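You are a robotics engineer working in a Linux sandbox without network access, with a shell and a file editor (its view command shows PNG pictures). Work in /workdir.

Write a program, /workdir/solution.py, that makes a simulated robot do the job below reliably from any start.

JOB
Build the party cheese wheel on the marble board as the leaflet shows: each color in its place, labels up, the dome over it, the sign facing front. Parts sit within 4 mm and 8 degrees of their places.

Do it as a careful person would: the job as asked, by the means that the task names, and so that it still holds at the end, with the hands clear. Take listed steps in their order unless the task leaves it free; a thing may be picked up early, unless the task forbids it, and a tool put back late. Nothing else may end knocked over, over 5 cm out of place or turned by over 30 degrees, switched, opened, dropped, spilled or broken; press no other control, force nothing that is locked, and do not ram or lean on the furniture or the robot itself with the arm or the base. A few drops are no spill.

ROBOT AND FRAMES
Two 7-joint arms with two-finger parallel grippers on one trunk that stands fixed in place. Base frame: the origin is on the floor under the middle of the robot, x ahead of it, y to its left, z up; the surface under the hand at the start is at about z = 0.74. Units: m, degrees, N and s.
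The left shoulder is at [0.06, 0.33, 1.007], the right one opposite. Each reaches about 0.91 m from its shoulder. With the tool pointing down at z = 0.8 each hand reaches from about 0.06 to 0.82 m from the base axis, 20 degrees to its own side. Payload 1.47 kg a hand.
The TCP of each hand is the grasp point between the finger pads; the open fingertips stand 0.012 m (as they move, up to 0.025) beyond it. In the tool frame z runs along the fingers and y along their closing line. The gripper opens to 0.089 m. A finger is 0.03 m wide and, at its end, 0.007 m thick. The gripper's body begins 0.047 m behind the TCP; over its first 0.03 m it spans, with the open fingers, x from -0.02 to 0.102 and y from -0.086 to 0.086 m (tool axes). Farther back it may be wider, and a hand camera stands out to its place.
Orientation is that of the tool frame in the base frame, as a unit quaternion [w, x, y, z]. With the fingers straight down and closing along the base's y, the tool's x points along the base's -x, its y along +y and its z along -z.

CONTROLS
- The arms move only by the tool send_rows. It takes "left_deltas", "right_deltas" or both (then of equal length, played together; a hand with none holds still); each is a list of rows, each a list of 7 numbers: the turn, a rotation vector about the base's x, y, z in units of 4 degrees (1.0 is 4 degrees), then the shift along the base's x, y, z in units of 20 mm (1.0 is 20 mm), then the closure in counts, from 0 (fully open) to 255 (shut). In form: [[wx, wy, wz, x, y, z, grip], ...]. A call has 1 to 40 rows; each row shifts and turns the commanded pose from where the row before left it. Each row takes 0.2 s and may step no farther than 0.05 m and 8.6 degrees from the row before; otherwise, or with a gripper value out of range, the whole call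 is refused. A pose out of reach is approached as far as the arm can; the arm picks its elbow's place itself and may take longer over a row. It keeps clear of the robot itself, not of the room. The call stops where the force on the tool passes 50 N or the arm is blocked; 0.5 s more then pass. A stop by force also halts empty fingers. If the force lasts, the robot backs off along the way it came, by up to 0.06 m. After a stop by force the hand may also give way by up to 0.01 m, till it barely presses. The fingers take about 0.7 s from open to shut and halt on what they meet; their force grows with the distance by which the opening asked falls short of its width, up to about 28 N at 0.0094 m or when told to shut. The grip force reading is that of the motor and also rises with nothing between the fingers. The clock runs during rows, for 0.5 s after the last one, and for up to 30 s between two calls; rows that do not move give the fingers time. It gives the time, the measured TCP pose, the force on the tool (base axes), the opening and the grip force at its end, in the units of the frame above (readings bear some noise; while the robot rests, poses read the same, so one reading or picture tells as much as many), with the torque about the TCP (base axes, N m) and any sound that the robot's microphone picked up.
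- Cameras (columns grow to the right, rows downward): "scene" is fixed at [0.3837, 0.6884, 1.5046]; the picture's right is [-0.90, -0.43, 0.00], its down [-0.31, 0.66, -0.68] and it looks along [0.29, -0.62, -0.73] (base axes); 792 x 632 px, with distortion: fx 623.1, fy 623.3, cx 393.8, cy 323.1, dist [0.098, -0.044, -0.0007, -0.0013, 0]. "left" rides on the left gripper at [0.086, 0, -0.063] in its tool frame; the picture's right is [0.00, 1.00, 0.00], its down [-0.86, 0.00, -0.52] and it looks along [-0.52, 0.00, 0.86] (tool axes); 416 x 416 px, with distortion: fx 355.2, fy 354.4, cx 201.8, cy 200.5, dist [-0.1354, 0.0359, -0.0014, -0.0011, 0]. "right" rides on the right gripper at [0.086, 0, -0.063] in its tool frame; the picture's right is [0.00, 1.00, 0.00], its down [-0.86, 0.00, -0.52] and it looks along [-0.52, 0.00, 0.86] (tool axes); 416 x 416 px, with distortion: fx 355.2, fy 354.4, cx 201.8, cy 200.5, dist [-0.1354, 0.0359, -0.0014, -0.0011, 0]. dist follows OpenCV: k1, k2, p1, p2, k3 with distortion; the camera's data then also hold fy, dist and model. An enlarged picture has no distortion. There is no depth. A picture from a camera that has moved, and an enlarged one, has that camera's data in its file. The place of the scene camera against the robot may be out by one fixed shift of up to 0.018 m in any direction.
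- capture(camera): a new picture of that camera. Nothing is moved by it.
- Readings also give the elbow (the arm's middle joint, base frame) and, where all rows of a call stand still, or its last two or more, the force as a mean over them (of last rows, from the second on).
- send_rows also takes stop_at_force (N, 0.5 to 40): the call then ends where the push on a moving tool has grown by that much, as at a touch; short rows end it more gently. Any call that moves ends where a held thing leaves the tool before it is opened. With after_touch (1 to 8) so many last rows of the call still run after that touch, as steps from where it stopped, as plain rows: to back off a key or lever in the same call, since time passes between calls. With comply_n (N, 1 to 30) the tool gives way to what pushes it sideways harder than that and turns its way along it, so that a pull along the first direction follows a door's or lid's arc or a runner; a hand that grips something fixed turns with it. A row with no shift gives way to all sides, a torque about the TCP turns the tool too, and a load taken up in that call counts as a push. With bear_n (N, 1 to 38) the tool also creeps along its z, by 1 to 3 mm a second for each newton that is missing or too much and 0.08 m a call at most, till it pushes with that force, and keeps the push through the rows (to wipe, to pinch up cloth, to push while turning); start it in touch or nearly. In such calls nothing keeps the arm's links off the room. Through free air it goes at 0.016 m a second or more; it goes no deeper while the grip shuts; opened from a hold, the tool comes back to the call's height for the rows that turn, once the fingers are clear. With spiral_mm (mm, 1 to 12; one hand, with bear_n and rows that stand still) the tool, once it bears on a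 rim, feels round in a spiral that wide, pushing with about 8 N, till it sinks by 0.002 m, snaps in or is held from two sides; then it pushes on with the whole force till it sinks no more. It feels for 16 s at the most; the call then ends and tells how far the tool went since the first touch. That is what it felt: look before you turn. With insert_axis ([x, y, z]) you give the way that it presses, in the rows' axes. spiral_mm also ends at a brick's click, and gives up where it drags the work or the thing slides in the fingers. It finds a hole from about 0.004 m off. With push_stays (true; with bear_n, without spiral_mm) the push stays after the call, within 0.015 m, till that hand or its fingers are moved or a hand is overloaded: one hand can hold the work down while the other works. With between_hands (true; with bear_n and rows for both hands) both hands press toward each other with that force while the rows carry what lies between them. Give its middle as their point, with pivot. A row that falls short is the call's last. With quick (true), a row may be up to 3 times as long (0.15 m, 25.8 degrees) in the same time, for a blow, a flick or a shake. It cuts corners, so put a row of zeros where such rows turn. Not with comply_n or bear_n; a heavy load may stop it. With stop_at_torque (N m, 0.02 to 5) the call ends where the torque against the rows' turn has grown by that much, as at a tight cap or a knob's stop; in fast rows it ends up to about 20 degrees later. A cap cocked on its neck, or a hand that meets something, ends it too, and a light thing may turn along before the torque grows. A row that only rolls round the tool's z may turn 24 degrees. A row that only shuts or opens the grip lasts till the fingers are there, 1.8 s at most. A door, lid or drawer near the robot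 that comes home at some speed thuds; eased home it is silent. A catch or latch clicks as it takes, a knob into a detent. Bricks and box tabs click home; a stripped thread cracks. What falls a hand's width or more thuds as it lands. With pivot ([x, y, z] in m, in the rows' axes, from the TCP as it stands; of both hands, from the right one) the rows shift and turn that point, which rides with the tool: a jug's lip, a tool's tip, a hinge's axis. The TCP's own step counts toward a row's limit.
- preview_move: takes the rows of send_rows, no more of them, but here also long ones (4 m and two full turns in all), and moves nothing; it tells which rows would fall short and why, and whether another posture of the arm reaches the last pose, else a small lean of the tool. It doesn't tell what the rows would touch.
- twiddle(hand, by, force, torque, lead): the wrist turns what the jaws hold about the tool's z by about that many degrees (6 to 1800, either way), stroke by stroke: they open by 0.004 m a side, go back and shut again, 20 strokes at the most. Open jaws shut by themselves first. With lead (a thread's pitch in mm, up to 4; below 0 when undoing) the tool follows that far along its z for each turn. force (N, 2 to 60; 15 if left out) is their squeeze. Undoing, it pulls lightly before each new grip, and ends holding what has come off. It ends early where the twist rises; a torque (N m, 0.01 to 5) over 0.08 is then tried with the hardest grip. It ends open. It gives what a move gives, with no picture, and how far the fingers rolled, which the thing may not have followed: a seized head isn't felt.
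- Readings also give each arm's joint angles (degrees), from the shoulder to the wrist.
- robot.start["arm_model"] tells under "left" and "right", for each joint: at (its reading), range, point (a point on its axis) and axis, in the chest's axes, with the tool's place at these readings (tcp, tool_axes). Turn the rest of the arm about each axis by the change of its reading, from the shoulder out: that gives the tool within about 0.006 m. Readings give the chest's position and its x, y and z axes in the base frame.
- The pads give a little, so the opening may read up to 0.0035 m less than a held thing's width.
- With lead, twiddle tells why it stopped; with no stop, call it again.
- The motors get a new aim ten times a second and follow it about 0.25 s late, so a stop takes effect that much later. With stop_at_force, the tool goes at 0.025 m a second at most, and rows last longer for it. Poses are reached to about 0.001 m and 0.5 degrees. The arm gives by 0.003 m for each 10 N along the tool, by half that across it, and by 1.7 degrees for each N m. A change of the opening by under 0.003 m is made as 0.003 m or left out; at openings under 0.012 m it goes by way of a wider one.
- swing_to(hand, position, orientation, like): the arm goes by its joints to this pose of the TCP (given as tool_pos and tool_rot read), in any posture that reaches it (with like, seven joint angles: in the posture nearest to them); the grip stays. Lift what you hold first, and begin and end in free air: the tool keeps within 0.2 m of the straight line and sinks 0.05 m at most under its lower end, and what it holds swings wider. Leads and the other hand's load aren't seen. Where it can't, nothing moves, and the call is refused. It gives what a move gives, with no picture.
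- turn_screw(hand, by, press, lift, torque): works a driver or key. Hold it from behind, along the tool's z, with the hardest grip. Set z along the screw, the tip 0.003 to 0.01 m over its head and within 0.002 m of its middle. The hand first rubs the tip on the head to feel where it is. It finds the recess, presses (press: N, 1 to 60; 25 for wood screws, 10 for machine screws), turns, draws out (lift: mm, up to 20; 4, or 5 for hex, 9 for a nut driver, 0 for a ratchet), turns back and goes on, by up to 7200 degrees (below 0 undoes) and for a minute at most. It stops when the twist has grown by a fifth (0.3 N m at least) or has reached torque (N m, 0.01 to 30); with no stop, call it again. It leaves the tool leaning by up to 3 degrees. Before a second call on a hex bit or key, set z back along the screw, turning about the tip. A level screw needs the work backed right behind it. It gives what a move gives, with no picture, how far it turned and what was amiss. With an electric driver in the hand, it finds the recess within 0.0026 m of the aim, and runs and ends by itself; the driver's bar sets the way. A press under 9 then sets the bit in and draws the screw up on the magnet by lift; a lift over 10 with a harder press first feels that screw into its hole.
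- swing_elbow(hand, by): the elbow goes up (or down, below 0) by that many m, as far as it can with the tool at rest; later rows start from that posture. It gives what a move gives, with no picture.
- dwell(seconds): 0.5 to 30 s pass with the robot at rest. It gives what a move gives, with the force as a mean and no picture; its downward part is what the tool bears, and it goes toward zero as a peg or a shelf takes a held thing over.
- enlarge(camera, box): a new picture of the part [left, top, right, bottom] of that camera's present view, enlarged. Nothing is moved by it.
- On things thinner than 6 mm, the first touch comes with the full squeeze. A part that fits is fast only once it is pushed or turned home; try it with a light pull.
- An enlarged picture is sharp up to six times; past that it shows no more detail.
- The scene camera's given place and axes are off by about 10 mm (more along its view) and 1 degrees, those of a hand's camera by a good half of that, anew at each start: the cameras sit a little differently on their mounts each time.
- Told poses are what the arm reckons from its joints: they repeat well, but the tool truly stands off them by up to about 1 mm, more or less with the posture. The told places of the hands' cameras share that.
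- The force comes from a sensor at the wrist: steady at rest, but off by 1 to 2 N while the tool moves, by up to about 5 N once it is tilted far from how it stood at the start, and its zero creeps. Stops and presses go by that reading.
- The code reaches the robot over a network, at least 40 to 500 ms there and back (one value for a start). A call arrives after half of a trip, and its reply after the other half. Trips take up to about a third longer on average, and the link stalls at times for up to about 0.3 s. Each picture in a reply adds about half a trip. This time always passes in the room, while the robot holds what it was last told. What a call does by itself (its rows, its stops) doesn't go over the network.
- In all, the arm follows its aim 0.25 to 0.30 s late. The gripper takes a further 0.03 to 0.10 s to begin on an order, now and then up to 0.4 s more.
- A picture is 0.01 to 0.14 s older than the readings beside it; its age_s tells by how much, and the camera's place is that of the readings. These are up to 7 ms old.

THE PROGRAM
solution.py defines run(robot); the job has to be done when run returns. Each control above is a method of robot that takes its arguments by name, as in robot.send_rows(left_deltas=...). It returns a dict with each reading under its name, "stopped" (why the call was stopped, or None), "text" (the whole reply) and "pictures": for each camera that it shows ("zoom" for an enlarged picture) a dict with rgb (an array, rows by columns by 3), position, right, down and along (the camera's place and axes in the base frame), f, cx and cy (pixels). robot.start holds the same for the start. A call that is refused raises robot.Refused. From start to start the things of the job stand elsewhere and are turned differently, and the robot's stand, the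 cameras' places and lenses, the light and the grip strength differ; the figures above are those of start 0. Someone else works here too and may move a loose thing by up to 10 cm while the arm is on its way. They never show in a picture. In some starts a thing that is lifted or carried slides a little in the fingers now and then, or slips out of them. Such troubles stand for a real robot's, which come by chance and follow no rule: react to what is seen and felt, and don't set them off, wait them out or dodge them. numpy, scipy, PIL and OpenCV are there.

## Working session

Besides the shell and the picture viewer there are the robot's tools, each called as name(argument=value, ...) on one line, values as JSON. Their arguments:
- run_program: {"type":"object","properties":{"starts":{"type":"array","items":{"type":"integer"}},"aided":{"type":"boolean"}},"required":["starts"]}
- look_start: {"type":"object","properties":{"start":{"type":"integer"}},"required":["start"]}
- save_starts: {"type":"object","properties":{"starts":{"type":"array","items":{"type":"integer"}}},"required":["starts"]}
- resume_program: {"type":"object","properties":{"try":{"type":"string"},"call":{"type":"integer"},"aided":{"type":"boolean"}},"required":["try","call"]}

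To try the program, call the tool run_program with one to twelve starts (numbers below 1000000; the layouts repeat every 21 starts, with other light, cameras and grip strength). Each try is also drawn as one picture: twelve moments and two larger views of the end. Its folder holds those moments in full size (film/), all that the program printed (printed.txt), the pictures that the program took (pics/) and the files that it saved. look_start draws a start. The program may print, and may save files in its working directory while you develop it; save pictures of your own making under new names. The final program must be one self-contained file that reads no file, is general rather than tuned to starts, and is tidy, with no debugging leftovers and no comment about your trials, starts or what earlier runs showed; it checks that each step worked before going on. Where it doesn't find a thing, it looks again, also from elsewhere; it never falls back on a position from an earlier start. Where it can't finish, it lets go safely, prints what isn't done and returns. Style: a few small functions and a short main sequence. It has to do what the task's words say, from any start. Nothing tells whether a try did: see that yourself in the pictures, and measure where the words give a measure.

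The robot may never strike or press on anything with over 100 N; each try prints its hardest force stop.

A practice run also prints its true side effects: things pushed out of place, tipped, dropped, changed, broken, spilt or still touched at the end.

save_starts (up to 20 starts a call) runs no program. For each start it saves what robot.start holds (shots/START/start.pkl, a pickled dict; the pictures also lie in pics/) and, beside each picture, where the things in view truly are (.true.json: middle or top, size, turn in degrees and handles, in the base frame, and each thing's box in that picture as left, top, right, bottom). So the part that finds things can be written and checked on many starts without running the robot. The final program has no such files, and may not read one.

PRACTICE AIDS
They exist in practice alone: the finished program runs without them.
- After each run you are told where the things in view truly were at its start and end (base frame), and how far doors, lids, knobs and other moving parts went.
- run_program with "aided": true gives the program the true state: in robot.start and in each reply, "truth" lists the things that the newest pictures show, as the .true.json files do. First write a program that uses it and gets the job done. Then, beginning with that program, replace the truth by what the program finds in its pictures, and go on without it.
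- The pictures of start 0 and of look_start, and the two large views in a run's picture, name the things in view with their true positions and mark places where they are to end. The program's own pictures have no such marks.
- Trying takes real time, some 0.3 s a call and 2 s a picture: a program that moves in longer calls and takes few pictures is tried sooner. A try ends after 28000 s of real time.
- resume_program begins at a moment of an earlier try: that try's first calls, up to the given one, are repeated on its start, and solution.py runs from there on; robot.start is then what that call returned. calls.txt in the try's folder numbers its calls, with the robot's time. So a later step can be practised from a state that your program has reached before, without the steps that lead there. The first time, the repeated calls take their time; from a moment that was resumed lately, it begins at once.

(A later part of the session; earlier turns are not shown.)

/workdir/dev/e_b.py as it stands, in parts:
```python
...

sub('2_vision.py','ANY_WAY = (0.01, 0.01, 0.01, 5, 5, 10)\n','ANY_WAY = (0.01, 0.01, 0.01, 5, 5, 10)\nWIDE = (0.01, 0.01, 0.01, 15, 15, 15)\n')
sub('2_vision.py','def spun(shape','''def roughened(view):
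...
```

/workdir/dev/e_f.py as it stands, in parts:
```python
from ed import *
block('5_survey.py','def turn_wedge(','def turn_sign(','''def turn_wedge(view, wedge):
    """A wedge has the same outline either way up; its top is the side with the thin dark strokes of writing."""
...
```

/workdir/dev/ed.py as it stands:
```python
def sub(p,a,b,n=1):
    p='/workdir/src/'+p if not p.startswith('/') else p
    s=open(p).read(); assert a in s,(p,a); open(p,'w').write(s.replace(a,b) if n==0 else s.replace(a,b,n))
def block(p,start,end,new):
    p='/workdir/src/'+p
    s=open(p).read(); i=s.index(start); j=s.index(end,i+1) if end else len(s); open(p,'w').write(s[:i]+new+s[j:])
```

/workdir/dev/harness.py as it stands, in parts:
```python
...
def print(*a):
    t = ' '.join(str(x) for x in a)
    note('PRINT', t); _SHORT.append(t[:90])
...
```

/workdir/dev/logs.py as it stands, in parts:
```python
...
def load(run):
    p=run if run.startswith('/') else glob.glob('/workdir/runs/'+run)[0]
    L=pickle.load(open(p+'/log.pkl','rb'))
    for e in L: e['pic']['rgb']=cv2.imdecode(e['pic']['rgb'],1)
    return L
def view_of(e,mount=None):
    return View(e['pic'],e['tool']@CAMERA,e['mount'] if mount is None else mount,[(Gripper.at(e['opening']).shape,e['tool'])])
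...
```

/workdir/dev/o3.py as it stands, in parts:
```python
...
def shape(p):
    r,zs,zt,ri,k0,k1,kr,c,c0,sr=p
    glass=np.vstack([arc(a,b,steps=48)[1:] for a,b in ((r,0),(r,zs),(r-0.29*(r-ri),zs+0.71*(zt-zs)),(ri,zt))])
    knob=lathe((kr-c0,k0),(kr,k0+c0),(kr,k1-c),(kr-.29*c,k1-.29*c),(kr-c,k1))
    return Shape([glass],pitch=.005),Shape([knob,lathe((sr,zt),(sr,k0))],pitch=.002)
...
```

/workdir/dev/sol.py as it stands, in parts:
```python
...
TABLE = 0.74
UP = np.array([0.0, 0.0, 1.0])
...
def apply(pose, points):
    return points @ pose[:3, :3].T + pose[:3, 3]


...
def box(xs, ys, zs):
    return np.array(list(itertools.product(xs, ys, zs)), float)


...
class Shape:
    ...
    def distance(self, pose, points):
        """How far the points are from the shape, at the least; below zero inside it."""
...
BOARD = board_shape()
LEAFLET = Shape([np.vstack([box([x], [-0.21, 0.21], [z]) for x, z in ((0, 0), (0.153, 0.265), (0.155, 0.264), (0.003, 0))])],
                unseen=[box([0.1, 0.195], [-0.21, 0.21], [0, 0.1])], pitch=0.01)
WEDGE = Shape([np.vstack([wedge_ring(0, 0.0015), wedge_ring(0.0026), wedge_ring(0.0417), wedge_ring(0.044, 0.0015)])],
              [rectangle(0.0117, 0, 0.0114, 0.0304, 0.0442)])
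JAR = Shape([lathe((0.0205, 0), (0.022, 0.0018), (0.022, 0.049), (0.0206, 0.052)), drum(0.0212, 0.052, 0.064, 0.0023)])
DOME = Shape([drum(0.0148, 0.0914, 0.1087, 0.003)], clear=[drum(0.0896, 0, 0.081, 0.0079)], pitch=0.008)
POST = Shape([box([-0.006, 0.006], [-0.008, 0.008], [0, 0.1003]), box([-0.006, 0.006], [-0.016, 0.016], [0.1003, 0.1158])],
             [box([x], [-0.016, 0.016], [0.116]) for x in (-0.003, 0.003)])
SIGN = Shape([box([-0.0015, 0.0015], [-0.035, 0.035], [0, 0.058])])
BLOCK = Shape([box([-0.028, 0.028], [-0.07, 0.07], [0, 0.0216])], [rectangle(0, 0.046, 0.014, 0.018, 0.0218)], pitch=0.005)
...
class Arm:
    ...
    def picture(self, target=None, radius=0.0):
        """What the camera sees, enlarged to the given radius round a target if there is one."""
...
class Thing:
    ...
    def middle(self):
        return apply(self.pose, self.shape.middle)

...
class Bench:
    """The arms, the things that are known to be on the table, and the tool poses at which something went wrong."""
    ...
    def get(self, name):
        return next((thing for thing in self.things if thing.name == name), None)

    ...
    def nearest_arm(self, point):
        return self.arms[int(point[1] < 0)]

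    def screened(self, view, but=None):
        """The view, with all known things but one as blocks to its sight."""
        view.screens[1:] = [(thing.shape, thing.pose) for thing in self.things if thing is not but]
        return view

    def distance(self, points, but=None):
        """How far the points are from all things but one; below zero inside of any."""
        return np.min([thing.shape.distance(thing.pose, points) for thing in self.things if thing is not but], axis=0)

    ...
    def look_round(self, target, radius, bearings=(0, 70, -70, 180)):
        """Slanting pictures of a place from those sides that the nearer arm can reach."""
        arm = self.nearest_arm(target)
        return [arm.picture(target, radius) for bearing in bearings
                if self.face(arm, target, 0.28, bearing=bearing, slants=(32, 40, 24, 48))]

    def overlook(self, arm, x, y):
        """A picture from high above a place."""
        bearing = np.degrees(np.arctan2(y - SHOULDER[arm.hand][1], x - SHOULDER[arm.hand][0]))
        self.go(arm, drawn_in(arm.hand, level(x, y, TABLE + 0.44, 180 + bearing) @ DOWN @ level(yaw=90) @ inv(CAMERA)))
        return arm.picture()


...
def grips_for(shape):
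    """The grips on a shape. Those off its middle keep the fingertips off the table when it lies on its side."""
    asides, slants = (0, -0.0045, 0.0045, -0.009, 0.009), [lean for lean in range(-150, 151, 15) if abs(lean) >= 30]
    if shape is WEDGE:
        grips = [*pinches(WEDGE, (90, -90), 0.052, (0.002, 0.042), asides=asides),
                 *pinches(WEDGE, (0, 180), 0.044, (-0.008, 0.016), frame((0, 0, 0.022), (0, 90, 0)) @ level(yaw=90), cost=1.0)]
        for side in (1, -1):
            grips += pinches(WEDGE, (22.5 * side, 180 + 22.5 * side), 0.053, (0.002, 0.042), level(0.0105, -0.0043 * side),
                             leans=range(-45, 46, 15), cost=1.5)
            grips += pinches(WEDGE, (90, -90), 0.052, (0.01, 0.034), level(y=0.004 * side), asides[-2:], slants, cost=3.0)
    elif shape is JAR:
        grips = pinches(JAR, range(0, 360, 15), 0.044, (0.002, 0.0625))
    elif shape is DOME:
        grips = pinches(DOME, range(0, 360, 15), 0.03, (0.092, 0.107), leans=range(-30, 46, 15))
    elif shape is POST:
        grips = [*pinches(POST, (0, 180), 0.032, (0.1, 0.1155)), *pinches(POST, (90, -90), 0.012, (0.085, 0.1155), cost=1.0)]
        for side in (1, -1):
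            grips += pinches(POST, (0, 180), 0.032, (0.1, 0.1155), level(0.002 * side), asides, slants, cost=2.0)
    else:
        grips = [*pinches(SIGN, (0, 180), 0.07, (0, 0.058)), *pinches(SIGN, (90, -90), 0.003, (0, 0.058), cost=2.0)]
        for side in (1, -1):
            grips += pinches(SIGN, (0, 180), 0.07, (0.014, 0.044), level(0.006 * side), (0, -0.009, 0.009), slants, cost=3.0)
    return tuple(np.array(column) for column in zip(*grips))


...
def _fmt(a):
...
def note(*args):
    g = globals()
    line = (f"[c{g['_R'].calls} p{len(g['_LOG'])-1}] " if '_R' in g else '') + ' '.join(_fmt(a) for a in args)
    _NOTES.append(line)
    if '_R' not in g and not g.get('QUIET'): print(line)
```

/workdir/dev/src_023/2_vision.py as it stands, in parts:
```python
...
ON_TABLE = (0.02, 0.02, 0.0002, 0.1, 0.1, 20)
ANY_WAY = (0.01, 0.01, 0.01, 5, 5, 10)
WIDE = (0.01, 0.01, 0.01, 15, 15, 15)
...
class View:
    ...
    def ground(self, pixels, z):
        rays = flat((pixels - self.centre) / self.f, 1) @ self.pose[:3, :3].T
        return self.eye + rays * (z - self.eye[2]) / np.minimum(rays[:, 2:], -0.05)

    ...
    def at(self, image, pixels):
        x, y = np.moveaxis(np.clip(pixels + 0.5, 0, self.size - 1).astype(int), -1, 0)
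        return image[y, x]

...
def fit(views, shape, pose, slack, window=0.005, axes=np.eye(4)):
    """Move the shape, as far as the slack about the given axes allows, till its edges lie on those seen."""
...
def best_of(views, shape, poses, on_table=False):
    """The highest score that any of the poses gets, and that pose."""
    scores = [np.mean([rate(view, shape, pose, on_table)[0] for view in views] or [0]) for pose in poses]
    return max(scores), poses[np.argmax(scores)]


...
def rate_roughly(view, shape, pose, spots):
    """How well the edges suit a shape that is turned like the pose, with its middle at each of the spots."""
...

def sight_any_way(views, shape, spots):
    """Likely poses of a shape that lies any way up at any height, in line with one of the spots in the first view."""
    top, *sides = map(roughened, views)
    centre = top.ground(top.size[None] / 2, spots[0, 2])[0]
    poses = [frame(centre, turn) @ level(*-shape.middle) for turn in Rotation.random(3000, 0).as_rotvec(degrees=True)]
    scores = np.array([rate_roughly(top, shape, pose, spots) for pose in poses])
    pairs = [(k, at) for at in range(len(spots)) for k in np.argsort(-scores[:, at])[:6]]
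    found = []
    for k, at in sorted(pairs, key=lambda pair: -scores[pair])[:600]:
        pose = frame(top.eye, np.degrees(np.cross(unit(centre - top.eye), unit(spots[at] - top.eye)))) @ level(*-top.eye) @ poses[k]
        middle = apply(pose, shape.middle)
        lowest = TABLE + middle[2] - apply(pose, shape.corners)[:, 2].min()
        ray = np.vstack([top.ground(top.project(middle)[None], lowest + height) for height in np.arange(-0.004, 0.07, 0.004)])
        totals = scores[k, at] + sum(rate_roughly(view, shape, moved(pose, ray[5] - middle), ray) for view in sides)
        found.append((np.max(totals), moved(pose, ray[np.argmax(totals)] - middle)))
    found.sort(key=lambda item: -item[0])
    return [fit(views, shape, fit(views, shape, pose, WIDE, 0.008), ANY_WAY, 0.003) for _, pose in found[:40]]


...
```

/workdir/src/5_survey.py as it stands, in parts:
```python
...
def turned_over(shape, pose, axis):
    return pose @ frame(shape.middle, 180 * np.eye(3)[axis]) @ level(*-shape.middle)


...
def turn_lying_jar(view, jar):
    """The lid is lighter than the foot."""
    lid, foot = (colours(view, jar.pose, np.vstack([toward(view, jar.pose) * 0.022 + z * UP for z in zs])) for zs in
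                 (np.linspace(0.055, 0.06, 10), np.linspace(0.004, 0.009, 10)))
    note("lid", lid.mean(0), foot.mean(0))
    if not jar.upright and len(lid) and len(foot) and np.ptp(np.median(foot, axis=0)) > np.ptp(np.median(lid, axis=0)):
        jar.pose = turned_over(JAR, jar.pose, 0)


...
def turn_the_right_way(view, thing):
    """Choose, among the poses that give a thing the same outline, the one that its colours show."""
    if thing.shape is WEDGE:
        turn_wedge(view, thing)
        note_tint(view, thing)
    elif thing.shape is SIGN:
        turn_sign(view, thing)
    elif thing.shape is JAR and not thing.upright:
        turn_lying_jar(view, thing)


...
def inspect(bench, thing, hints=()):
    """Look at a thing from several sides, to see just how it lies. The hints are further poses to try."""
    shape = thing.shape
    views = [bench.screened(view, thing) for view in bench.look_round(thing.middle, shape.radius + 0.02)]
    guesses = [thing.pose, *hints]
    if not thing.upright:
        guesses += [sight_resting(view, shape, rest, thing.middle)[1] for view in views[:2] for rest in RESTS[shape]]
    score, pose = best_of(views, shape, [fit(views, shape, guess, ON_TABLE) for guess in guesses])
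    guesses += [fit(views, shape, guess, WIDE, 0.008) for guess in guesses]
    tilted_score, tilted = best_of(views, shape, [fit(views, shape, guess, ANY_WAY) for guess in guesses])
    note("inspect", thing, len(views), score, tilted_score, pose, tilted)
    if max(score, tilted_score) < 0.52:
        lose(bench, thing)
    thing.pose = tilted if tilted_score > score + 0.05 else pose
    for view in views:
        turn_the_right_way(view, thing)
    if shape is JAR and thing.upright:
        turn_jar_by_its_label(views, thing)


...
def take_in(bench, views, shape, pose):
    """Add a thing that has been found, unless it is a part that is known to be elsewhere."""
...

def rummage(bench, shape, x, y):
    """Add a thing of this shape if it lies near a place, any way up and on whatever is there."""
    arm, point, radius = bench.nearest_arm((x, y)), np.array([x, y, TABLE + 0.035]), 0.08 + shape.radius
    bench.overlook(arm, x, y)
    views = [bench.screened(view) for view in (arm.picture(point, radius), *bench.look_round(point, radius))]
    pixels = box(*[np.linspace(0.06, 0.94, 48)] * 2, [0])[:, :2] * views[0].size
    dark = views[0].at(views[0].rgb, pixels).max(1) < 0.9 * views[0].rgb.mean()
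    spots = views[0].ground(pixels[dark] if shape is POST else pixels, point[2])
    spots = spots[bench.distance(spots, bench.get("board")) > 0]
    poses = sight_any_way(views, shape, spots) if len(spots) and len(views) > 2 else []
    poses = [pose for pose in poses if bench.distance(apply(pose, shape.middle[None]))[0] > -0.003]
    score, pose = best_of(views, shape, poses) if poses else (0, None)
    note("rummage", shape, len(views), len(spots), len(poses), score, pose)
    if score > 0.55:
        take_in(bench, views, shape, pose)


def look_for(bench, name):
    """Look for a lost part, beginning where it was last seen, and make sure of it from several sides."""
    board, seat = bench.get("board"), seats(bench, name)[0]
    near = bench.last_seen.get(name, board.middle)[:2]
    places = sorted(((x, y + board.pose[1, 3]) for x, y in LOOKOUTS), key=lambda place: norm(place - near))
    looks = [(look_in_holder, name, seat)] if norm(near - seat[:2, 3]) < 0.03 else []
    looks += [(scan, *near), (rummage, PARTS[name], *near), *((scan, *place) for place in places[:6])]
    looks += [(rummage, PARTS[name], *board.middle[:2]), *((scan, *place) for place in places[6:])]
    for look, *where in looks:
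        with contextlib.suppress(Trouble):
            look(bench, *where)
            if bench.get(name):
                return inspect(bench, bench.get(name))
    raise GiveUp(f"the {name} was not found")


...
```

```bash
cd /workdir/dev && python3 - <<'E'
from ed import *
sub('2_vision.py','''def sight_any_way(views, shape, spots):
    """Likely poses of a shape that lies any way up at any height, in line with one of the spots in the first view."""
''','''def sight_any_way(views, shape, spots, floor):
    """Likely poses of a shape that lies any way on or a little above the floor, in line with one of the spots in the first view."""
''')
sub('2_vision.py','''    scores = np.array([rate_roughly(top, shape, pose, spots) for pose in poses])
''','''    poses = [pose for pose in poses if shape is not DOME or pose[2, 2] > 0.6]
    scores = np.array([rate_roughly(top, shape, pose, spots) for pose in poses])
''')
sub('2_vision.py',"lowest = TABLE + middle[2]","lowest = floor + middle[2]")
block('5_survey.py','def rummage','def look_for','''def sight_among_things(bench, views, shape):
    """The score and pose of a shape that lies any way up: on the table or the board, or on top of the parts."""
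    pixels = box(*[np.linspace(0.06, 0.94, 48)] * 2, [0])[:, :2] * views[0].size
    if shape is POST:
        pixels = pixels[views[0].at(views[0].rgb, pixels).max(1) < 0.9 * views[0].rgb.mean()]
    poses = []
    for floor in (TABLE, TABLE + 0.05):
        spots = views[0].ground(pixels, floor + 0.035)
        borne = (floor == TABLE) | (bench.distance(spots - 0.04 * UP) < shape.radius / 2)
        spots = spots[borne & (bench.distance(spots, bench.get("board")) > 0)]
        poses += sight_any_way(views, shape, spots, floor) if len(spots) else []
    poses = [pose for pose in poses if bench.distance(apply(pose, shape.middle[None]))[0] > -0.003 or shape is DOME]
    return best_of(views, shape, poses) if poses else (0, None)


def rummage(bench, shape, x, y):
    """Add a thing of this shape if it lies near a place, any way up and on whatever is there."""
    arm, point, radius = bench.nearest_arm((x, y)), np.array([x, y, TABLE + 0.035]), 0.08 + shape.radius
    bench.overlook(arm, x, y)
    views = [bench.screened(view) for view in (arm.picture(point, radius), *bench.look_round(point, radius))]
    score, pose = sight_among_things(bench, views, shape)
    note("rummage", shape, len(views), score, pose)
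    if score > 0.55 and len(views) > 2:
        take_in(bench, views, shape, pose)


''')
sub('5_survey.py','''    score, pose = best_of(views, shape, [fit(views, shape, guess, ON_TABLE) for guess in guesses])
''','''    if shape is JAR:
        guesses += [turned_over(JAR, guess, 0) for guess in guesses]
    score, pose = best_of(views, shape, [fit(views, shape, guess, ON_TABLE) for guess in guesses])
''')
sub('5_survey.py',"elif thing.shape is JAR and not thing.upright:","elif thing.shape is JAR and abs(thing.pose[2, 2]) < 0.5:")
sub('5_survey.py',"if not jar.upright and len(lid)","if len(lid)")
E
./build.sh dev/inj3.py; cat > t_rum3.py <<'E'
from t_plan import *
import os
SH=dict(WEDGE=WEDGE,JAR=JAR,DOME=DOME,POST=POST,SIGN=SIGN,BLOCK=BLOCK,BOARD=BOARD,LEAFLET=LEAFLET)
for r in sorted(sum([glob.glob('/workdir/runs/'+g) for g in sys.argv[1:]],[])):
    if not os.path.exists(r+'/log.pkl'): continue
    N=[l for l in open(r+'/notes.txt') if '] rummage' in l]
    if not N: continue
    L=load(r)
    for l in N:
        w=l.split(); p=int(w[1][1:-1]); n=int(w[4]); shape=SH[w[3]]
        b=Bench(R); b.things=[Thing(n_,SH[s],p_) for n_,s,p_ in L[p]['things']]
        views=[b.screened(view_of(L[i])) for i in range(p-n+1,p+1)]
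        t=time.time(); s,pose=sight_among_things(b,views,shape)
        print(r[14:],l.strip(),'=>',round(s,2),sol._fmt(pose),round(time.time()-t),flush=True)
E
python3 t_rum3.py '023*' '022*' '021*' | cut -c1-250
```

```text
Still running in the background as job /tmp/bash_jobs.1000/055f5cf5b743 (pid 8191).
```

```bash
cat /tmp/bash_jobs.1000/055f5cf5b743/stdout /tmp/bash_jobs.1000/055f5cf5b743/stderr
```

```text
021_start3 [c673 p152] rummage SIGN 4 2203 40 0.9129 <722.1 6.8 786.1 yaw -0.0 tilt 0.5> => 0.91 <722.1 6.8 786.1 yaw -0.0 tilt 0.5> 22
021_start3 [c730 p167] rummage SIGN 4 2203 40 0.01446 <813.1 -87.4 749.3 yaw 175.7 tilt 25.2> => 0.03 <678.6 46.7 856.8 yaw -126.1 lean -2/-31> 22
021_start3 [c784 p182] rummage SIGN 5 2220 40 0.9219 <715.9 -14.5 790.5 yaw 156.6 tilt 106.9> => 0.92 <715.9 -14.5 790.5 yaw 156.6 tilt 106.9> 31
021_start4 [c612 p139] rummage SIGN 4 2304 40 0.9253 <857.1 -281.5 742.4 yaw -6.9 tilt 66.5> => 0.93 <857.1 -281.5 742.4 yaw -6.9 tilt 66.5> 16
021_start9 [c275 p69] rummage POST 5 472 39 0.7578 <641.3 -121.6 747.1 yaw 40.8 tilt 80.3> => 0.76 <641.3 -121.6 747.1 yaw 40.8 tilt 80.3> 20
021_start9 [c427 p102] rummage SIGN 5 2248 30 0.9416 <744.8 -324.2 763.8 yaw 177.0 lean 68/0> => 0.94 <744.8 -324.2 763.8 yaw 177.0 lean 68/0> 24
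022_start0 [c614 p142] rummage DOME 5 1973 40 0.2296 <652.7 -7.5 878.4 yaw 19.8 lean 8/36> => 0.22 <647.5 -12.9 786.2 yaw -91.0 tilt 28.0> 19
022_start0 [c666 p161] rummage DOME 4 1980 40 0.3263 <887.3 31.7 861.2 yaw -9.5 lean 61/-1> => 0.25 <652.7 -3.0 777.4 yaw -37.0 tilt 20.7> 17
022_start10 [c140 p42] rummage WEDGE 5 2304 22 0.5331 <567.9 -1.5 777.7 yaw -41.1 lean 12/-29> => 0.53 <567.9 -1.5 777.7 yaw -41.1 lean 12/-29> 36
022_start10 [c189 p54] rummage WEDGE 5 2304 28 0.6838 <556.4 -90.0 789.4 yaw 149.4 tilt 89.6> => 0.68 <556.4 -90.0 789.4 yaw 149.4 tilt 89.6> 39
022_start10 [c772 p172] rummage POST 4 308 40 0.8501 <731.5 -110.3 760.5 yaw 1.9 tilt 0.2> => 0.85 <731.5 -110.3 760.5 yaw 1.9 tilt 0.2> 16
022_start10 [c851 p193] rummage SIGN 5 2304 38 0.945 <732.5 -428.0 765.5 yaw 3.0 lean -66/-0> => 0.95 <732.5 -428.0 765.5 yaw 3.0 lean -66/-0> 17
022_start18 [c234 p58] rummage WEDGE 5 2018 37 0.809 <642.8 -61.3 768.9 yaw -112.5 tilt 21.2> => 0.81 <642.8 -61.3 768.9 yaw -112.5 tilt 21.2> 34
022_start3 [c360 p80] rummage WEDGE 5 1877 25 0.4902 <549.5 4.9 779.0 yaw -0.4 lean 15/2> => 0.49 <549.5 4.9 779.0 yaw -0.4 lean 15/2> 32
022_start3 [c618 p139] rummage DOME 5 1972 40 0.2116 <606.6 17.2 885.5 yaw 48.5 lean 27/18> => 0.21 <595.2 -16.4 790.6 yaw -101.5 tilt 30.6> 20
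022_start3 [c680 p156] rummage DOME 5 1981 40 0.2149 <850.4 49.5 856.2 yaw 0.0 lean 60/13> => 0.22 <593.6 10.6 777.3 yaw -112.8 tilt 24.5> 20
022_start7 [c670 p146] rummage JAR 5 1541 23 0.5427 <577.6 20.9 731.1 yaw 47.7 tilt 29.5> => 0.54 <577.6 20.9 731.1 yaw 47.7 tilt 29.5> 38
023_start0 [c165 p48] rummage WEDGE 5 2138 22 0.7996 <630.5 84.9 772.4 yaw 14.0 tilt 0.2> => 0.8 <630.5 84.9 772.4 yaw 14.0 tilt 0.2> 32
023_start0 [c550 p131] rummage DOME 5 1988 40 0.4582 <651.8 105.0 850.6 yaw -1.8 lean -2/-22> => 0.39 <663.5 87.3 777.7 yaw 105.8 tilt 22.7> 19
023_start0 [c590 p142] rummage DOME 4 1983 40 0.279 <647.2 106.5 859.2 yaw 166.0 lean 13/15> => 0.74 <653.0 75.9 783.6 yaw -148.8 tilt 29.3> 18
023_start13 [c717 p162] rummage POST 4 269 37 0.8401 <721.0 -129.6 760.3 yaw 178.8 tilt 0.1> => 0.84 <721.0 -129.6 760.3 yaw 178.8 tilt 0.1> 17
023_start16 [c161 p48] rummage WEDGE 5 2213 34 0.7846 <645.7 -59.7 772.0 yaw 12.6 tilt 0.2> => 0.78 <645.7 -59.7 772.0 yaw 12.6 tilt 0.2> 41
023_start16 [c659 p151] rummage SIGN 4 2304 40 0.9565 <736.0 -377.4 765.8 yaw -171.9 lean -65/-0> => 0.96 <736.0 -377.4 765.8 yaw -171.9 lean -65/-0> 17
023_start16 [c720 p170] rummage SIGN 5 2304 40 0.9559 <686.7 -380.4 741.1 yaw 7.3 tilt 64.6> => 0.96 <686.7 -380.4 741.1 yaw 7.3 tilt 64.6> 18
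023_start3 [c178 p49] rummage WEDGE 5 2284 33 0.8091 <552.3 -53.6 772.1 yaw -10.6 tilt 10.2> => 0.81 <552.3 -53.6 772.1 yaw -10.6 tilt 10.2> 34
023_start3 [c874 p197] rummage SIGN 5 2303 40 0.9433 <751.9 -332.1 765.0 yaw 179.9 lean 66/-0> => 0.94 <751.9 -332.1 765.0 yaw 179.9 lean 66/-0> 23
023_start5 [c161 p47] rummage WEDGE 5 2177 39 0.7312 <574.8 -79.4 796.7 yaw 129.3 lean 38/-46> => 0.73 <574.8 -79.4 796.7 yaw 129.3 lean 38/-46> 36
023_start5 [c458 p105] rummage WEDGE 5 1680 38 0.2806 <535.9 -141.5 762.7 yaw -2.2 tilt 75.5> => 0.86 <592.8 -202.2 804.8 yaw 91.8 tilt 0.2> 34
023_start5 [c504 p118] rummage WEDGE 5 1662 32 0.5132 <599.3 -89.5 780.1 yaw -91.4 lean -10/8> => 0.83 <592.5 -202.5 805.1 yaw 92.1 tilt 0.5> 36
023_start8 [c550 p132] rummage DOME 5 1981 40 0.7656 <580.4 87.8 783.6 yaw -163.3 tilt 29.0> => 0.77 <580.4 87.8 783.6 yaw -163.3 tilt 29.0> 21
```

```bash
cd /workdir/dev && python3 - <<'E'
from ed import *
sub('2_vision.py',"fit(views, shape, pose, WIDE, 0.008), ANY_WAY, 0.003)","fit(views, shape, pose, WIDE, max(0.008, shape.radius / 6)), ANY_WAY, 0.003)")
sub('5_survey.py',"if score > 0.55 and len(views) > 2:","if score > 0.6 and len(views) > 2:")
E
./build.sh dev/inj3.py; python3 t_rum3.py '023_start0' '023_start8' | cut -c1-250; cd ../runs;  sed -n '/INJECT edam/,/plan smoked/p' 023_start3/notes.txt | cut -c1-200
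```

```text
023_start0 [c165 p48] rummage WEDGE 5 2138 22 0.7996 <630.5 84.9 772.4 yaw 14.0 tilt 0.2> => 0.8 <630.5 84.9 772.4 yaw 14.0 tilt 0.2> 33
023_start0 [c550 p131] rummage DOME 5 1988 40 0.4582 <651.8 105.0 850.6 yaw -1.8 lean -2/-22> => 0.74 <652.9 76.1 783.5 yaw -4.9 tilt 29.2> 20
023_start0 [c590 p142] rummage DOME 4 1983 40 0.279 <647.2 106.5 859.2 yaw 166.0 lean 13/15> => 0.76 <653.0 75.9 783.7 yaw -65.8 tilt 29.2> 17
023_start8 [c550 p132] rummage DOME 5 1981 40 0.7656 <580.4 87.8 783.6 yaw -163.3 tilt 29.0> => 0.77 <580.4 87.8 783.5 yaw -163.5 tilt 29.0> 21
[c334 p76] INJECT edam 0 0.0102 <544.7 -53.9 829.8 yaw 169.6 tilt 0.2>
[c339 p76] PRINT edam: injected slip
[c346 p78] identified [0.4435, -0.0558, 0.77] 0.05898 0.7797 WEDGE <458.3 -41.2 766.0 yaw -142.6 tilt 90.0>
[c347 p79] identified [0.4837, -0.0575, 0.77] 0.01605 0.685 WEDGE <424.7 -68.2 758.7 yaw -143.4 tilt 90.0>
[c360 p83] inspect edam 4 0.6693 0.8251 <424.3 -69.0 765.9 yaw 36.5 tilt 89.8> <423.8 -68.4 766.0 yaw 36.7 tilt 89.6>
[c375 p87] inspect edam 4 0.8741 0.8708 <424.0 -68.7 766.2 yaw 37.3 tilt 89.7> <424.0 -68.8 766.2 yaw 37.3 tilt 89.8>
[c375 p87] PRINT edam: there is no room to grip it
[c379 p89] identified [0.4805, -0.0581, 0.77] 0.01294 0.5007 WEDGE <526.9 -56.4 758.7 yaw 88.5 tilt 90.0>
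[c392 p93] inspect edam 4 0.6312 0.8637 <458.6 -41.6 766.0 yaw -143.0 tilt 90.0> <458.8 -42.0 766.2 yaw -142.9 tilt 90.2>
[c392 p93] label 0.5255 0.1669
[c392 p93] label -0.5225 0.003487
[c406 p97] inspect edam 4 0.8201 0.8221 <458.8 -42.2 766.2 yaw -142.7 tilt 90.1> <458.8 -42.2 766.1 yaw -142.7 tilt 90.0>
[c406 p97] label 0.5188 0.1606
[c406 p97] label -0.511 0.002804
[c406 p97] plan edam right 1 6.846 2 0.044 <436.2 -48.9 775.1 yaw -52.7 lean -27/0> <398.7 -5.7 773.0 yaw 14.9 tilt 90.0>
[c411 p98] locate edam 0.8703 <459.3 -41.6 766.2 yaw -142.6 tilt 90.1>
[c414 p99] locate edam 0.8626 <459.6 -41.7 766.1 yaw -142.3 tilt 90.1>
[c416 p99] gripped edam 0.044 0.044
[c418 p100] in hand edam 0.8328 0.8328 0.8328 [0.0, 0.0, 0.0] [0.0, 0.0, 0.0]
[c424 p101] in hand edam 0.9656 0.9789 0.9656 [0.0, -0.0, 0.0] [0.0, -0.0, -0.0]
[c431 p101] lowered edam 0.6249 0 [-0.3, -0.8, -0.7]
[c432 p101]    truth edam che [0.421, 0.001, 0.773] 106 -> [0.416, 0.017, 0.759] -75 tilt 90
[c434 p102] locate edam 0.4487 <397.1 8.3 773.0 yaw 15.1 tilt 90.0>
[c434 p102] PRINT edam: it is no longer where it was
[c444 p104] identified [0.4181, 0.0112, 0.77] 0.05083 0.9504 WEDGE <395.1 10.7 758.7 yaw -165.1 tilt 90.0>
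[c457 p108] inspect edam 4 0.912 0.9131 <395.2 11.1 759.0 yaw -165.1 tilt 89.9> <395.2 11.1 759.0 yaw -164.9 tilt 89.8>
[c457 p108] label -0.2916 0.002099
[c457 p108] label -0.5086 0.005656
[c457 p108] label 0.3129 0.07031
[c457 p108] label 0.2889 0.09876
[c472 p112] inspect edam 4 0.9242 0.9249 <395.1 10.7 758.6 yaw -165.1 tilt 90.0> <395.1 10.8 758.6 yaw -165.2 tilt 90.0>
[c472 p112] label -0.293 0.001993
[c472 p112] label -0.5094 0.00504
[c472 p112] label 0.3125 0.06791
[c472 p112] label 0.2866 0.1037
[c472 p112] plan edam right 2 15.59 196 0.044 <417.2 13.0 776.5 yaw -75.1 lean 8/-0> <433.4 17.5 758.7 yaw 52.5 tilt 90.0>
[c481 p113] locate edam 0.9459 <395.4 10.2 758.7 yaw -165.1 tilt 90.0>
[c484 p114] locate edam 0.9759 <395.3 10.2 758.8 yaw -165.0 tilt 90.0>
[c488 p114] gripped edam 0.044 0.044
[c490 p115] in hand edam 0.9029 0.9029 0.9029 [0.0, 0.0, 0.0] [0.0, 0.0, -0.0]
[c495 p116] in hand edam 0.896 0.896 0.896 [0.0, 0.0, -0.0] [-0.0, 0.0, -0.0]
[c501 p116] lowered edam 1.137 0 [-0.6, -0.4, -0.6]
[c504 p117] locate edam 0.8574 <434.1 18.5 758.8 yaw 52.1 tilt 90.0>
[c522 p121] inspect edam 4 0.8534 0.8543 <434.4 19.2 759.0 yaw 52.0 tilt 90.0> <434.4 19.2 759.1 yaw 51.9 tilt 90.1>
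[c522 p121] label 0.4796 0.2162
[c522 p121] label -0.5055 0.004613
[c522 p121] plan edam left 1 10.49 24 0.052 <419.2 -12.7 777.6 yaw -128.0 lean 53/-22> <420.0 0.0 740.0 yaw -0.0 tilt 0.0>
[c528 p122] locate edam 0.7407 <435.0 18.7 758.9 yaw 50.3 tilt 90.2>
[c531 p123] locate edam 0.7622 <434.2 18.7 758.7 yaw 51.6 tilt 90.2>
[c535 p123] gripped edam 0.0516 0.052
[c537 p124] in hand edam 0.7375 0.8511 0.8511 [0.2419, 0.4081, 0.3809] [-1.1369, 2.103, 0.0412]
[c543 p125] in hand edam 0.87 0.8958 0.8958 [-0.4387, 0.578, 0.3513] [-0.8975, 0.1351, -0.9223]
[c549 p125] lowered edam 0.5608 0 [-0.5, 0.3, 0.7]
[c552 p126] locate edam 0.9731 <420.1 -1.6 740.2 yaw -1.2 tilt 0.1>
[c552 p126] plan edam right 1 4.486 120 0.052 <419.8 -14.6 785.5 yaw -91.2 lean 15/-0> <545.8 4.9 760.0 yaw 179.9 tilt 0.0>
[c562 p127] locate edam 0.9557 <420.5 -3.2 740.1 yaw -1.1 tilt 0.1>
[c562 p127] label 0.9582 0.2991
[c565 p128] locate edam 0.9612 <420.4 -3.0 739.9 yaw -1.1 tilt 0.1>
[c569 p128] gripped edam 0.0516 0.052
[c571 p129] in hand edam 0.824 0.9432 0.9432 [-0.8085, 0.1754, -0.0376] [0.3133, 0.0154, 0.1433]
[c572 p129] STOPPED swing_to stopped (right hand): the held thing left the tool; the commanded pose is now the measured one
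[c572 p129] PRINT edam: the arm was stopped on its way
[c573 p129] STOPPED send_rows stopped in row 1 (right hand): the held thing left the tool; the commanded pose is now the measured one
[c579 p131] identified [0.3959, -0.0182, 0.77] 0.05022 0.9334 WEDGE <396.5 -13.5 740.0 yaw -96.7 tilt 0.1>
[c579 p131] label 0.997 0.2534
[c592 p135] inspect edam 4 0.9448 0.946 <396.8 -13.1 740.7 yaw -96.6 tilt 0.1> <396.7 -13.0 740.8 yaw -96.6 tilt 0.3>
[c592 p135] label 0.8506 0.3086
[c592 p135] label 0.8599 0.3196
[c592 p135] label 0.86 0.3058
[c592 p135] label 0.8608 0.2931
[c592 p135] plan edam left 1 4.401 92 0.052 <384.0 -11.6 786.0 yaw 173.4 lean 15/-0> <545.8 4.9 760.0 yaw 179.9 tilt 0.0>
[c601 p136] locate edam 0.9565 <396.6 -13.0 740.4 yaw -96.3 tilt 0.1>
[c601 p136] label 0.9516 0.3299
[c604 p137] locate edam 0.971 <396.6 -12.8 740.1 yaw -96.4 tilt 0.1>
[c606 p137] gripped edam 0.0516 0.052
[c608 p138] in hand edam 0.9604 0.9623 0.9604 [-0.0, 0.0, -0.0] [0.0, -0.0, 0.0]
[c612 p139] in hand edam 0.9211 0.9211 0.9211 [0.0, 0.0, -0.0] [-0.0, -0.0, -0.0]
[c612 p139] base board 0.9292 <599.9 5.1 740.1 yaw 0.1 tilt 0.0>
[c616 p139] lowered edam 0.1731 0 [-0.4, 0.5, -0.3]
[c619 p140] locate edam 0.9574 <545.3 4.3 759.6 yaw 179.8 tilt 0.5>
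[c619 p140] plan smoked left 1 4.502 76 0.052 <528.9 302.7 789.9 yaw 159.8 lean 15/0> <561.7 43.3 760.0 yaw 135.1 tilt 0.0>
```

```bash
cd /workdir/runs; for s in 8 13 16; do echo == $s; sed -n '/INJECT sign/,$p' 023_start$s/notes.txt | grep -v "ink\|in hand\|base\|truth" | cut -c1-190; done
```

```text
== 8
[c706 p160] INJECT sign 3.801 0.00344 <653.8 -258.5 779.8 yaw -4.2 tilt 1.3>
[c713 p161] PRINT sign: it is not seen in the fingers
[c720 p163] identified [0.5858, -0.2482, 0.77] 0.06086 0.9899 SIGN <551.1 -251.3 741.4 yaw 179.7 tilt 90.0>
[c733 p167] inspect sign 4 0.8843 0.8779 <608.8 -251.3 742.2 yaw 179.6 tilt 90.0> <550.8 -251.0 742.1 yaw -0.4 tilt 89.8>
[c749 p171] inspect sign 4 0.895 0.9063 <551.0 -251.0 741.9 yaw 179.5 tilt 90.0> <551.0 -251.1 741.6 yaw -0.4 tilt 89.6>
[c749 p171] plan sign right 1 12.04 10 0.07 <578.2 -251.2 762.7 yaw 179.5 lean -30/0> <721.9 5.9 868.0 yaw 0.3 tilt 0.1>
[c754 p172] locate sign 0.9598 <552.5 -250.9 742.1 yaw -0.5 tilt 90.0>
[c757 p173] locate sign 0 <540.5 -262.9 742.1 yaw -0.5 tilt 90.0>
[c759 p173] PRINT sign: it is no longer where it was
[c764 p175] identified [0.5816, -0.2465, 0.77] 0.06098 0.9923 SIGN <551.8 -251.5 741.5 yaw 179.6 tilt 90.0>
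[c777 p179] inspect sign 4 0.9067 0.9009 <608.9 -251.1 741.9 yaw -0.4 tilt 90.0> <550.9 -250.7 741.9 yaw -0.4 tilt 90.0>
[c793 p183] inspect sign 4 0.9245 0.9247 <608.6 -251.5 741.5 yaw -0.4 tilt 90.1> <608.7 -251.5 741.5 yaw -0.3 tilt 90.4>
[c793 p183] plan sign right 1 15.13 10 0.07 <577.8 -251.3 762.3 yaw 179.6 lean -30/0> <721.9 5.9 868.0 yaw 0.3 tilt 0.1>
[c798 p184] locate sign 0.943 <552.1 -251.0 741.9 yaw -0.4 tilt 89.9>
[c801 p185] locate sign 0 <540.1 -263.0 741.9 yaw -0.4 tilt 89.9>
[c803 p185] PRINT sign: it is no longer where it was
[c808 p187] identified [0.5811, -0.2469, 0.77] 0.06093 0.9922 SIGN <609.3 -251.7 741.5 yaw 179.6 tilt 90.0>
[c823 p191] inspect sign 4 0.9337 0.9346 <550.4 -250.9 741.7 yaw 179.6 tilt 90.0> <550.4 -251.0 741.3 yaw 179.7 tilt 89.6>
[c837 p195] inspect sign 4 0.8912 0.8929 <609.0 -251.3 741.7 yaw 179.6 tilt 90.0> <609.0 -251.3 741.8 yaw -0.4 tilt 90.2>
[c837 p195] plan sign right 1 18.07 10 0.07 <578.1 -251.1 762.5 yaw 179.6 lean -30/-0> <721.9 5.9 868.0 yaw 0.3 tilt 0.1>
[c842 p196] locate sign 0.9625 <551.7 -251.3 742.0 yaw -0.5 tilt 89.9>
[c845 p197] locate sign 0 <539.7 -263.3 742.0 yaw -0.5 tilt 89.9>
[c847 p197] PRINT sign: it is no longer where it was
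[c852 p199] identified [0.5809, -0.2512, 0.77] 0.06099 0.9932 SIGN <609.3 -251.8 741.5 yaw 179.6 tilt 90.0>
[c865 p203] inspect sign 4 0.8953 0.8821 <550.8 -250.9 742.1 yaw -0.4 tilt 90.0> <550.8 -250.9 742.4 yaw 179.6 tilt 90.4>
[c881 p207] inspect sign 4 0.9465 0.9505 <608.8 -251.5 741.7 yaw -0.4 tilt 90.1> <608.8 -251.5 741.8 yaw -0.2 tilt 90.6>
[c881 p207] plan sign right 2 20.58 692 0.07 <585.3 -251.3 759.6 yaw 179.6 lean 0/0> <525.5 -285.1 741.5 yaw 60.0 tilt 90.0>
[c886 p208] locate sign 0.9636 <550.5 -251.0 741.6 yaw -0.4 tilt 89.8>
[c889 p209] locate sign 0.9643 <551.1 -250.9 741.4 yaw -0.4 tilt 89.6>
[c893 p209] gripped sign 0.07 0.07
[c905 p211] lowered sign 0.6075 0 [-0.6, -0.3, 0.5]
[c908 p212] locate sign 0.9758 <526.6 -285.2 741.3 yaw 59.7 tilt 89.9>
[c923 p216] inspect sign 4 0.9183 0.9148 <526.6 -285.4 741.7 yaw -120.1 tilt 89.9> <526.6 -285.4 741.6 yaw 59.8 tilt 89.5>
[c923 p216] plan sign right 1 11.94 28 0.07 <545.7 -252.4 762.6 yaw -120.1 lean -30/-0> <721.9 5.9 868.0 yaw 0.3 tilt 0.1>
[c928 p217] locate sign 0.9633 <527.0 -284.8 741.7 yaw 59.8 tilt 89.7>
[c931 p218] locate sign 0.9841 <526.7 -285.1 741.4 yaw 59.8 tilt 89.5>
[c935 p218] gripped sign 0.07 0.07
[c950 p220] lowered sign 0.2078 0 [-1.6, -1.4, 1.3]
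[c953 p221] locate sign 0.9135 <721.8 5.8 868.0 yaw 0.3 tilt 3.8>
[c968 p224] inspect sign 3 0.8878 0.874 <722.4 5.7 868.2 yaw 0.1 tilt 3.8> <722.4 5.7 868.4 yaw 0.0 tilt 3.9>
[c971 p225] locate dome 0.9103 <600.6 3.1 760.7 yaw -0.1 tilt 0.1>
[c972 p226] locate post 0.6777 <724.4 3.1 764.0 yaw -8.0 tilt 0.5>
[c973 p227] locate sign 0.9073 <722.7 4.3 868.5 yaw -0.1 tilt 4.7>
[c984 p230] inspect post 3 0.756 0.767 <722.8 5.3 764.1 yaw -0.1 tilt 0.3> <722.7 5.3 764.3 yaw -0.1 tilt 0.3>
[c987 p231] locate dome 0.8896 <601.1 3.7 760.7 yaw -0.1 tilt 0.0>
[c988 p232] locate post 0.6796 <723.7 4.1 764.1 yaw -5.4 tilt 0.3>
[c989 p233] locate sign 0.9158 <723.0 4.9 868.7 yaw -0.1 tilt 4.7>
[c992 p233] PRINT The party wheel is built.
[c992 p233] calls 992 pictures 234 cpu 150
== 13
[c774 p173] INJECT sign 17.09 0.005888 <760.3 -471.3 780.0 yaw 10.4 tilt 1.6>
[c781 p174] PRINT sign: it is not seen in the fingers
[c788 p176] identified [0.6854, -0.4862, 0.77] 0.06115 0.9868 SIGN <649.9 -487.7 741.4 yaw 1.3 tilt 90.0>
[c803 p180] inspect sign 4 0.9576 0.9592 <707.8 -485.6 742.0 yaw 1.4 tilt 90.1> <649.8 -487.1 741.6 yaw 1.4 tilt 89.4>
[c817 p184] inspect sign 4 0.9593 0.9613 <649.6 -486.9 741.5 yaw 1.4 tilt 89.7> <649.6 -486.9 741.3 yaw -178.6 tilt 89.5>
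[c817 p184] plan sign right 2 20.12 287 0.07 <684.0 -486.1 759.6 yaw -178.6 lean 0/-0> <385.5 45.1 741.5 yaw -60.0 tilt 90.0>
[c821 p185] locate sign 0.9791 <649.7 -487.1 741.5 yaw 1.3 tilt 89.6>
[c824 p186] locate sign 0.9681 <650.4 -487.0 741.6 yaw 1.2 tilt 89.5>
[c828 p186] gripped sign 0.0561 0.07
[c830 p186] PRINT sign: the grip did not take
[c834 p188] identified [0.6802, -0.4914, 0.77] 0.06056 0.9917 SIGN <650.2 -489.1 741.6 yaw 1.2 tilt 90.0>
[c835 p189] identified [0.8959, -0.327, 0.77] 0.04122 0.2287 WEDGE <911.0 -291.8 758.7 yaw 89.9 tilt 90.0>
[c848 p193] inspect sign 4 0.9594 0.9548 <708.0 -487.3 741.6 yaw 1.2 tilt 90.1> <708.0 -487.3 741.6 yaw -178.8 tilt 90.4>
[c862 p197] inspect sign 4 0.9369 0.9387 <650.5 -488.6 741.7 yaw 1.2 tilt 89.8> <650.5 -488.5 741.6 yaw 1.2 tilt 89.7>
[c862 p197] plan sign right 2 20.2 209 0.07 <668.5 -488.2 759.6 yaw -178.8 lean 0/-0> <385.5 45.1 741.5 yaw -60.0 tilt 90.0>
[c867 p198] locate sign 0.9756 <650.2 -488.8 741.6 yaw 1.4 tilt 89.7>
[c870 p199] locate sign 0.9659 <650.6 -488.5 741.6 yaw 1.1 tilt 89.6>
[c872 p199] gripped sign 0.0564 0.07
[c874 p199] PRINT sign: the grip did not take
[c878 p201] identified [0.6807, -0.4915, 0.77] 0.0605 0.992 SIGN <708.4 -488.2 741.6 yaw 1.2 tilt 90.0>
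[c879 p202] identified [0.8948, -0.3268, 0.77] 0.04015 0.1033 POST <810.1 -356.9 746.0 yaw 18.5 tilt 90.0>
[c892 p206] inspect sign 4 0.9582 0.9581 <650.4 -489.0 741.5 yaw 1.3 tilt 89.9> <650.4 -489.1 740.8 yaw 1.3 tilt 89.3>
[c906 p210] inspect sign 4 0.9387 0.9407 <708.3 -487.6 741.7 yaw -178.7 tilt 90.1> <650.3 -488.9 741.3 yaw 1.3 tilt 89.4>
[c906 p210] plan sign right 2 20.25 192 0.07 <679.4 -488.2 761.5 yaw -178.7 lean 15/-0> <474.9 205.5 741.5 yaw 30.0 tilt 90.0>
[c911 p211] locate sign 0.974 <650.1 -489.4 741.5 yaw 1.3 tilt 89.8>
[c914 p212] locate sign 0.975 <650.7 -489.2 741.4 yaw 1.2 tilt 89.7>
[c916 p212] gripped sign 0.07 0.07
[c935 p214] lowered sign 0.06037 0 [-0.4, -1.2, 3.5]
[c938 p215] locate sign 0.9801 <474.6 206.8 741.5 yaw 30.7 tilt 89.9>
[c957 p219] inspect sign 4 0.957 0.958 <474.4 206.8 741.3 yaw 30.5 tilt 89.9> <524.4 236.2 741.4 yaw -149.5 tilt 90.2>
[c957 p219] plan sign left 1 11.54 20 0.07 <502.5 223.3 762.2 yaw -149.5 lean -30/-0> <721.9 -94.8 868.1 yaw -0.3 tilt 0.0>
[c962 p220] locate sign 0.964 <475.0 206.7 741.6 yaw 30.4 tilt 89.8>
[c965 p221] locate sign 0.9826 <474.6 206.7 741.5 yaw 30.4 tilt 89.7>
[c969 p221] gripped sign 0.07 0.07
[c985 p223] lowered sign 12.35 0 [-1.4, -1.7, -0.8]
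[c997 p224] lowered sign 12.37 0 [-1.3, -1.7, -0.6]
[c1009 p225] lowered sign 0.3093 0 [-1.6, -1.3, 2.6]
[c1012 p226] locate sign 0.936 <721.9 -95.4 868.1 yaw 0.0 tilt 1.3>
[c1029 p229] inspect sign 3 0.9352 0.9285 <722.2 -95.0 868.2 yaw 0.1 tilt 1.5> <722.1 -95.0 868.1 yaw 0.1 tilt 1.7>
[c1032 p230] locate dome 0.8632 <601.6 -95.0 760.5 yaw -60.1 tilt 0.1>
[c1033 p231] locate post 0.8089 <724.1 -94.4 764.0 yaw -179.3 tilt 0.8>
[c1034 p232] locate sign 0.9158 <723.2 -95.0 868.5 yaw 0.2 tilt 0.5>
[c1037 p232] PRINT The party wheel is built.
[c1037 p232] calls 1037 pictures 233 cpu 170
== 16
[c627 p141] INJECT sign 11.38 0.0086 <760.2 -388.5 779.1 yaw 7.6 tilt 1.5>
[c634 p142] PRINT sign: it is not seen in the fingers
[c641 p144] identified [0.9321, -0.2147, 0.77] 0.04703 0.4968 BLOCK <918.1 -198.9 740.0 yaw -84.7 tilt 0.0>
[c642 p145] identified [0.6884, -0.3549, 0.77] 0.0126 0.5243 WEDGE <692.5 -381.7 765.9 yaw -170.3 tilt 90.0>
[c645 p146] in holder sign 0 <751.5 -393.4 750.0 yaw 7.8 tilt 2.5>
[c659 p151] rummage SIGN 4 2304 40 0.9565 <736.0 -377.4 765.8 yaw -171.9 lean -65/-0>
[c672 p155] inspect sign 4 0.9381 0.9292 <735.9 -376.9 765.3 yaw 8.1 lean 65/0> <683.7 -384.1 740.8 yaw 8.0 tilt 65.4>
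[c685 p159] inspect sign 4 0.9546 0.9526 <735.7 -377.0 765.4 yaw 8.1 lean 65/0> <735.7 -377.0 765.4 yaw 8.1 lean 65/0>
[c685 p159] plan sign right 2 19.8 365 0.07 <702.2 -381.8 769.5 yaw -171.9 lean 25/-0> <514.5 -245.1 741.5 yaw -60.0 tilt 90.0>
[c690 p160] locate sign 0.9586 <735.8 -377.6 765.8 yaw 8.0 lean 65/0>
[c693 p161] locate sign 0.9562 <735.8 -377.9 766.1 yaw 7.9 lean 65/0>
[c695 p161] gripped sign 0.0559 0.07
[c697 p161] PRINT sign: the grip did not take
[c701 p163] identified [0.9146, -0.222, 0.77] 0.03239 0.1742 POST <833.0 -242.8 746.0 yaw 16.4 tilt 90.0>
[c704 p164] in holder sign 0 <752.0 -393.5 750.1 yaw 7.2 tilt 4.4>
[c720 p170] rummage SIGN 5 2304 40 0.9559 <686.7 -380.4 741.1 yaw 7.3 tilt 64.6>
[c733 p174] inspect sign 4 0.9435 0.941 <686.9 -380.0 740.8 yaw -172.6 tilt 64.9> <686.8 -379.9 740.9 yaw -172.4 tilt 64.9>
[c746 p178] inspect sign 4 0.9556 0.9572 <686.5 -380.1 741.1 yaw -172.6 tilt 65.0> <686.5 -380.0 741.2 yaw -172.5 tilt 65.1>
[c746 p178] plan sign right 2 20.46 323 0.07 <704.2 -377.8 771.2 yaw -172.6 lean 10/0> <514.5 -245.1 741.5 yaw -60.0 tilt 90.0>
[c751 p179] locate sign 0.9505 <686.5 -380.3 741.4 yaw -172.5 tilt 65.0>
[c754 p180] locate sign 0.9305 <687.1 -380.6 742.0 yaw -172.6 tilt 65.0>
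[c757 p180] gripped sign 0.0699 0.07
[c767 p182] lowered sign 1.826 0 [0.1, -0.7, 1.2]
[c770 p183] locate sign 0.9547 <514.1 -243.8 742.0 yaw -60.1 tilt 90.1>
[c786 p187] inspect sign 4 0.9513 0.9454 <514.3 -244.2 741.3 yaw -60.1 tilt 90.2> <514.4 -244.2 741.3 yaw -60.0 tilt 90.5>
[c786 p187] plan sign right 2 20.6 730 0.07 <502.5 -223.8 759.1 yaw 119.9 lean 0/-0> <514.5 -245.1 741.5 yaw -60.0 tilt 90.0>
[c791 p188] locate sign 0.9786 <514.2 -244.4 741.6 yaw -60.0 tilt 90.3>
[c794 p189] locate sign 0.975 <514.5 -244.9 741.9 yaw -60.1 tilt 90.4>
[c796 p189] gripped sign 0.0564 0.07
[c798 p189] PRINT sign: the grip did not take
[c803 p191] identified [0.5121, -0.2134, 0.77] 0.0597 0.9924 SIGN <492.5 -190.7 741.7 yaw 119.9 tilt 90.0>
[c816 p195] inspect sign 4 0.957 0.9575 <521.1 -241.1 741.5 yaw 119.8 tilt 90.2> <521.1 -241.0 741.7 yaw 119.8 tilt 90.6>
[c831 p199] inspect sign 4 0.964 0.9609 <521.3 -241.3 741.8 yaw -60.2 tilt 90.1> <521.3 -241.3 741.8 yaw -60.2 tilt 89.9>
[c831 p199] plan sign right 1 11.89 35 0.07 <512.4 -225.9 761.5 yaw -60.2 lean 60/0> <504.3 -242.5 797.4 yaw 150.0 lean -10/0>
[c837 p200] locate sign 0.986 <521.4 -241.4 741.8 yaw -60.2 tilt 90.2>
[c840 p201] locate sign 0.9797 <521.4 -241.3 741.6 yaw -60.2 tilt 90.2>
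[c844 p201] gripped sign 0.0699 0.07
[c860 p203] lowered sign -0.003287 0 [0.2, -1.2, 0.5]
[c863 p204] locate sign 0.05656 <515.9 -247.3 797.4 yaw 164.8 lean -10/0>
[c863 p204] PRINT sign: it is no longer where it was
[c868 p206] identified [0.519, -0.2524, 0.77] 0.05981 0.9923 SIGN <495.4 -237.6 741.7 yaw 150.4 tilt 90.0>
[c881 p210] inspect sign 4 0.9349 0.9367 <545.8 -265.9 741.7 yaw 150.5 tilt 90.1> <495.3 -237.3 741.5 yaw -29.6 tilt 89.7>
[c895 p214] inspect sign 4 0.9315 0.9308 <495.7 -237.2 741.3 yaw -29.6 tilt 89.9> <495.7 -237.2 741.2 yaw -29.6 tilt 90.0>
[c895 p214] plan sign right 1 13.59 30 0.07 <532.3 -257.9 762.1 yaw -29.6 lean 45/0> <772.1 -45.1 868.0 yaw -0.1 tilt 0.1>
[c901 p215] locate sign 0.9862 <495.7 -237.2 741.4 yaw -29.6 tilt 89.9>
[c904 p216] locate sign 0.9802 <495.9 -237.3 741.3 yaw -29.6 tilt 89.9>
[c906 p216] gripped sign 0.0699 0.07
[c921 p218] lowered sign 0.504 0 [0.0, -1.3, 4.3]
[c924 p219] locate sign 0.9147 <772.9 -45.3 868.1 yaw -0.3 tilt 1.5>
[c936 p222] inspect sign 3 0.8948 0.8888 <772.6 -45.5 869.0 yaw -0.2 tilt 1.1> <772.2 -45.4 869.2 yaw -0.2 tilt 0.7>
[c939 p223] locate dome 0.9084 <651.2 -44.9 760.3 yaw 0.0 tilt 0.0>
[c940 p224] locate post 0.7678 <771.3 -45.4 764.0 yaw -0.2 tilt 0.5>
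[c941 p225] locate sign 0.9257 <772.2 -45.9 868.7 yaw 0.0 tilt 1.5>
[c944 p225] PRINT The party wheel is built.
[c944 p225] calls 944 pictures 226 cpu 173
```

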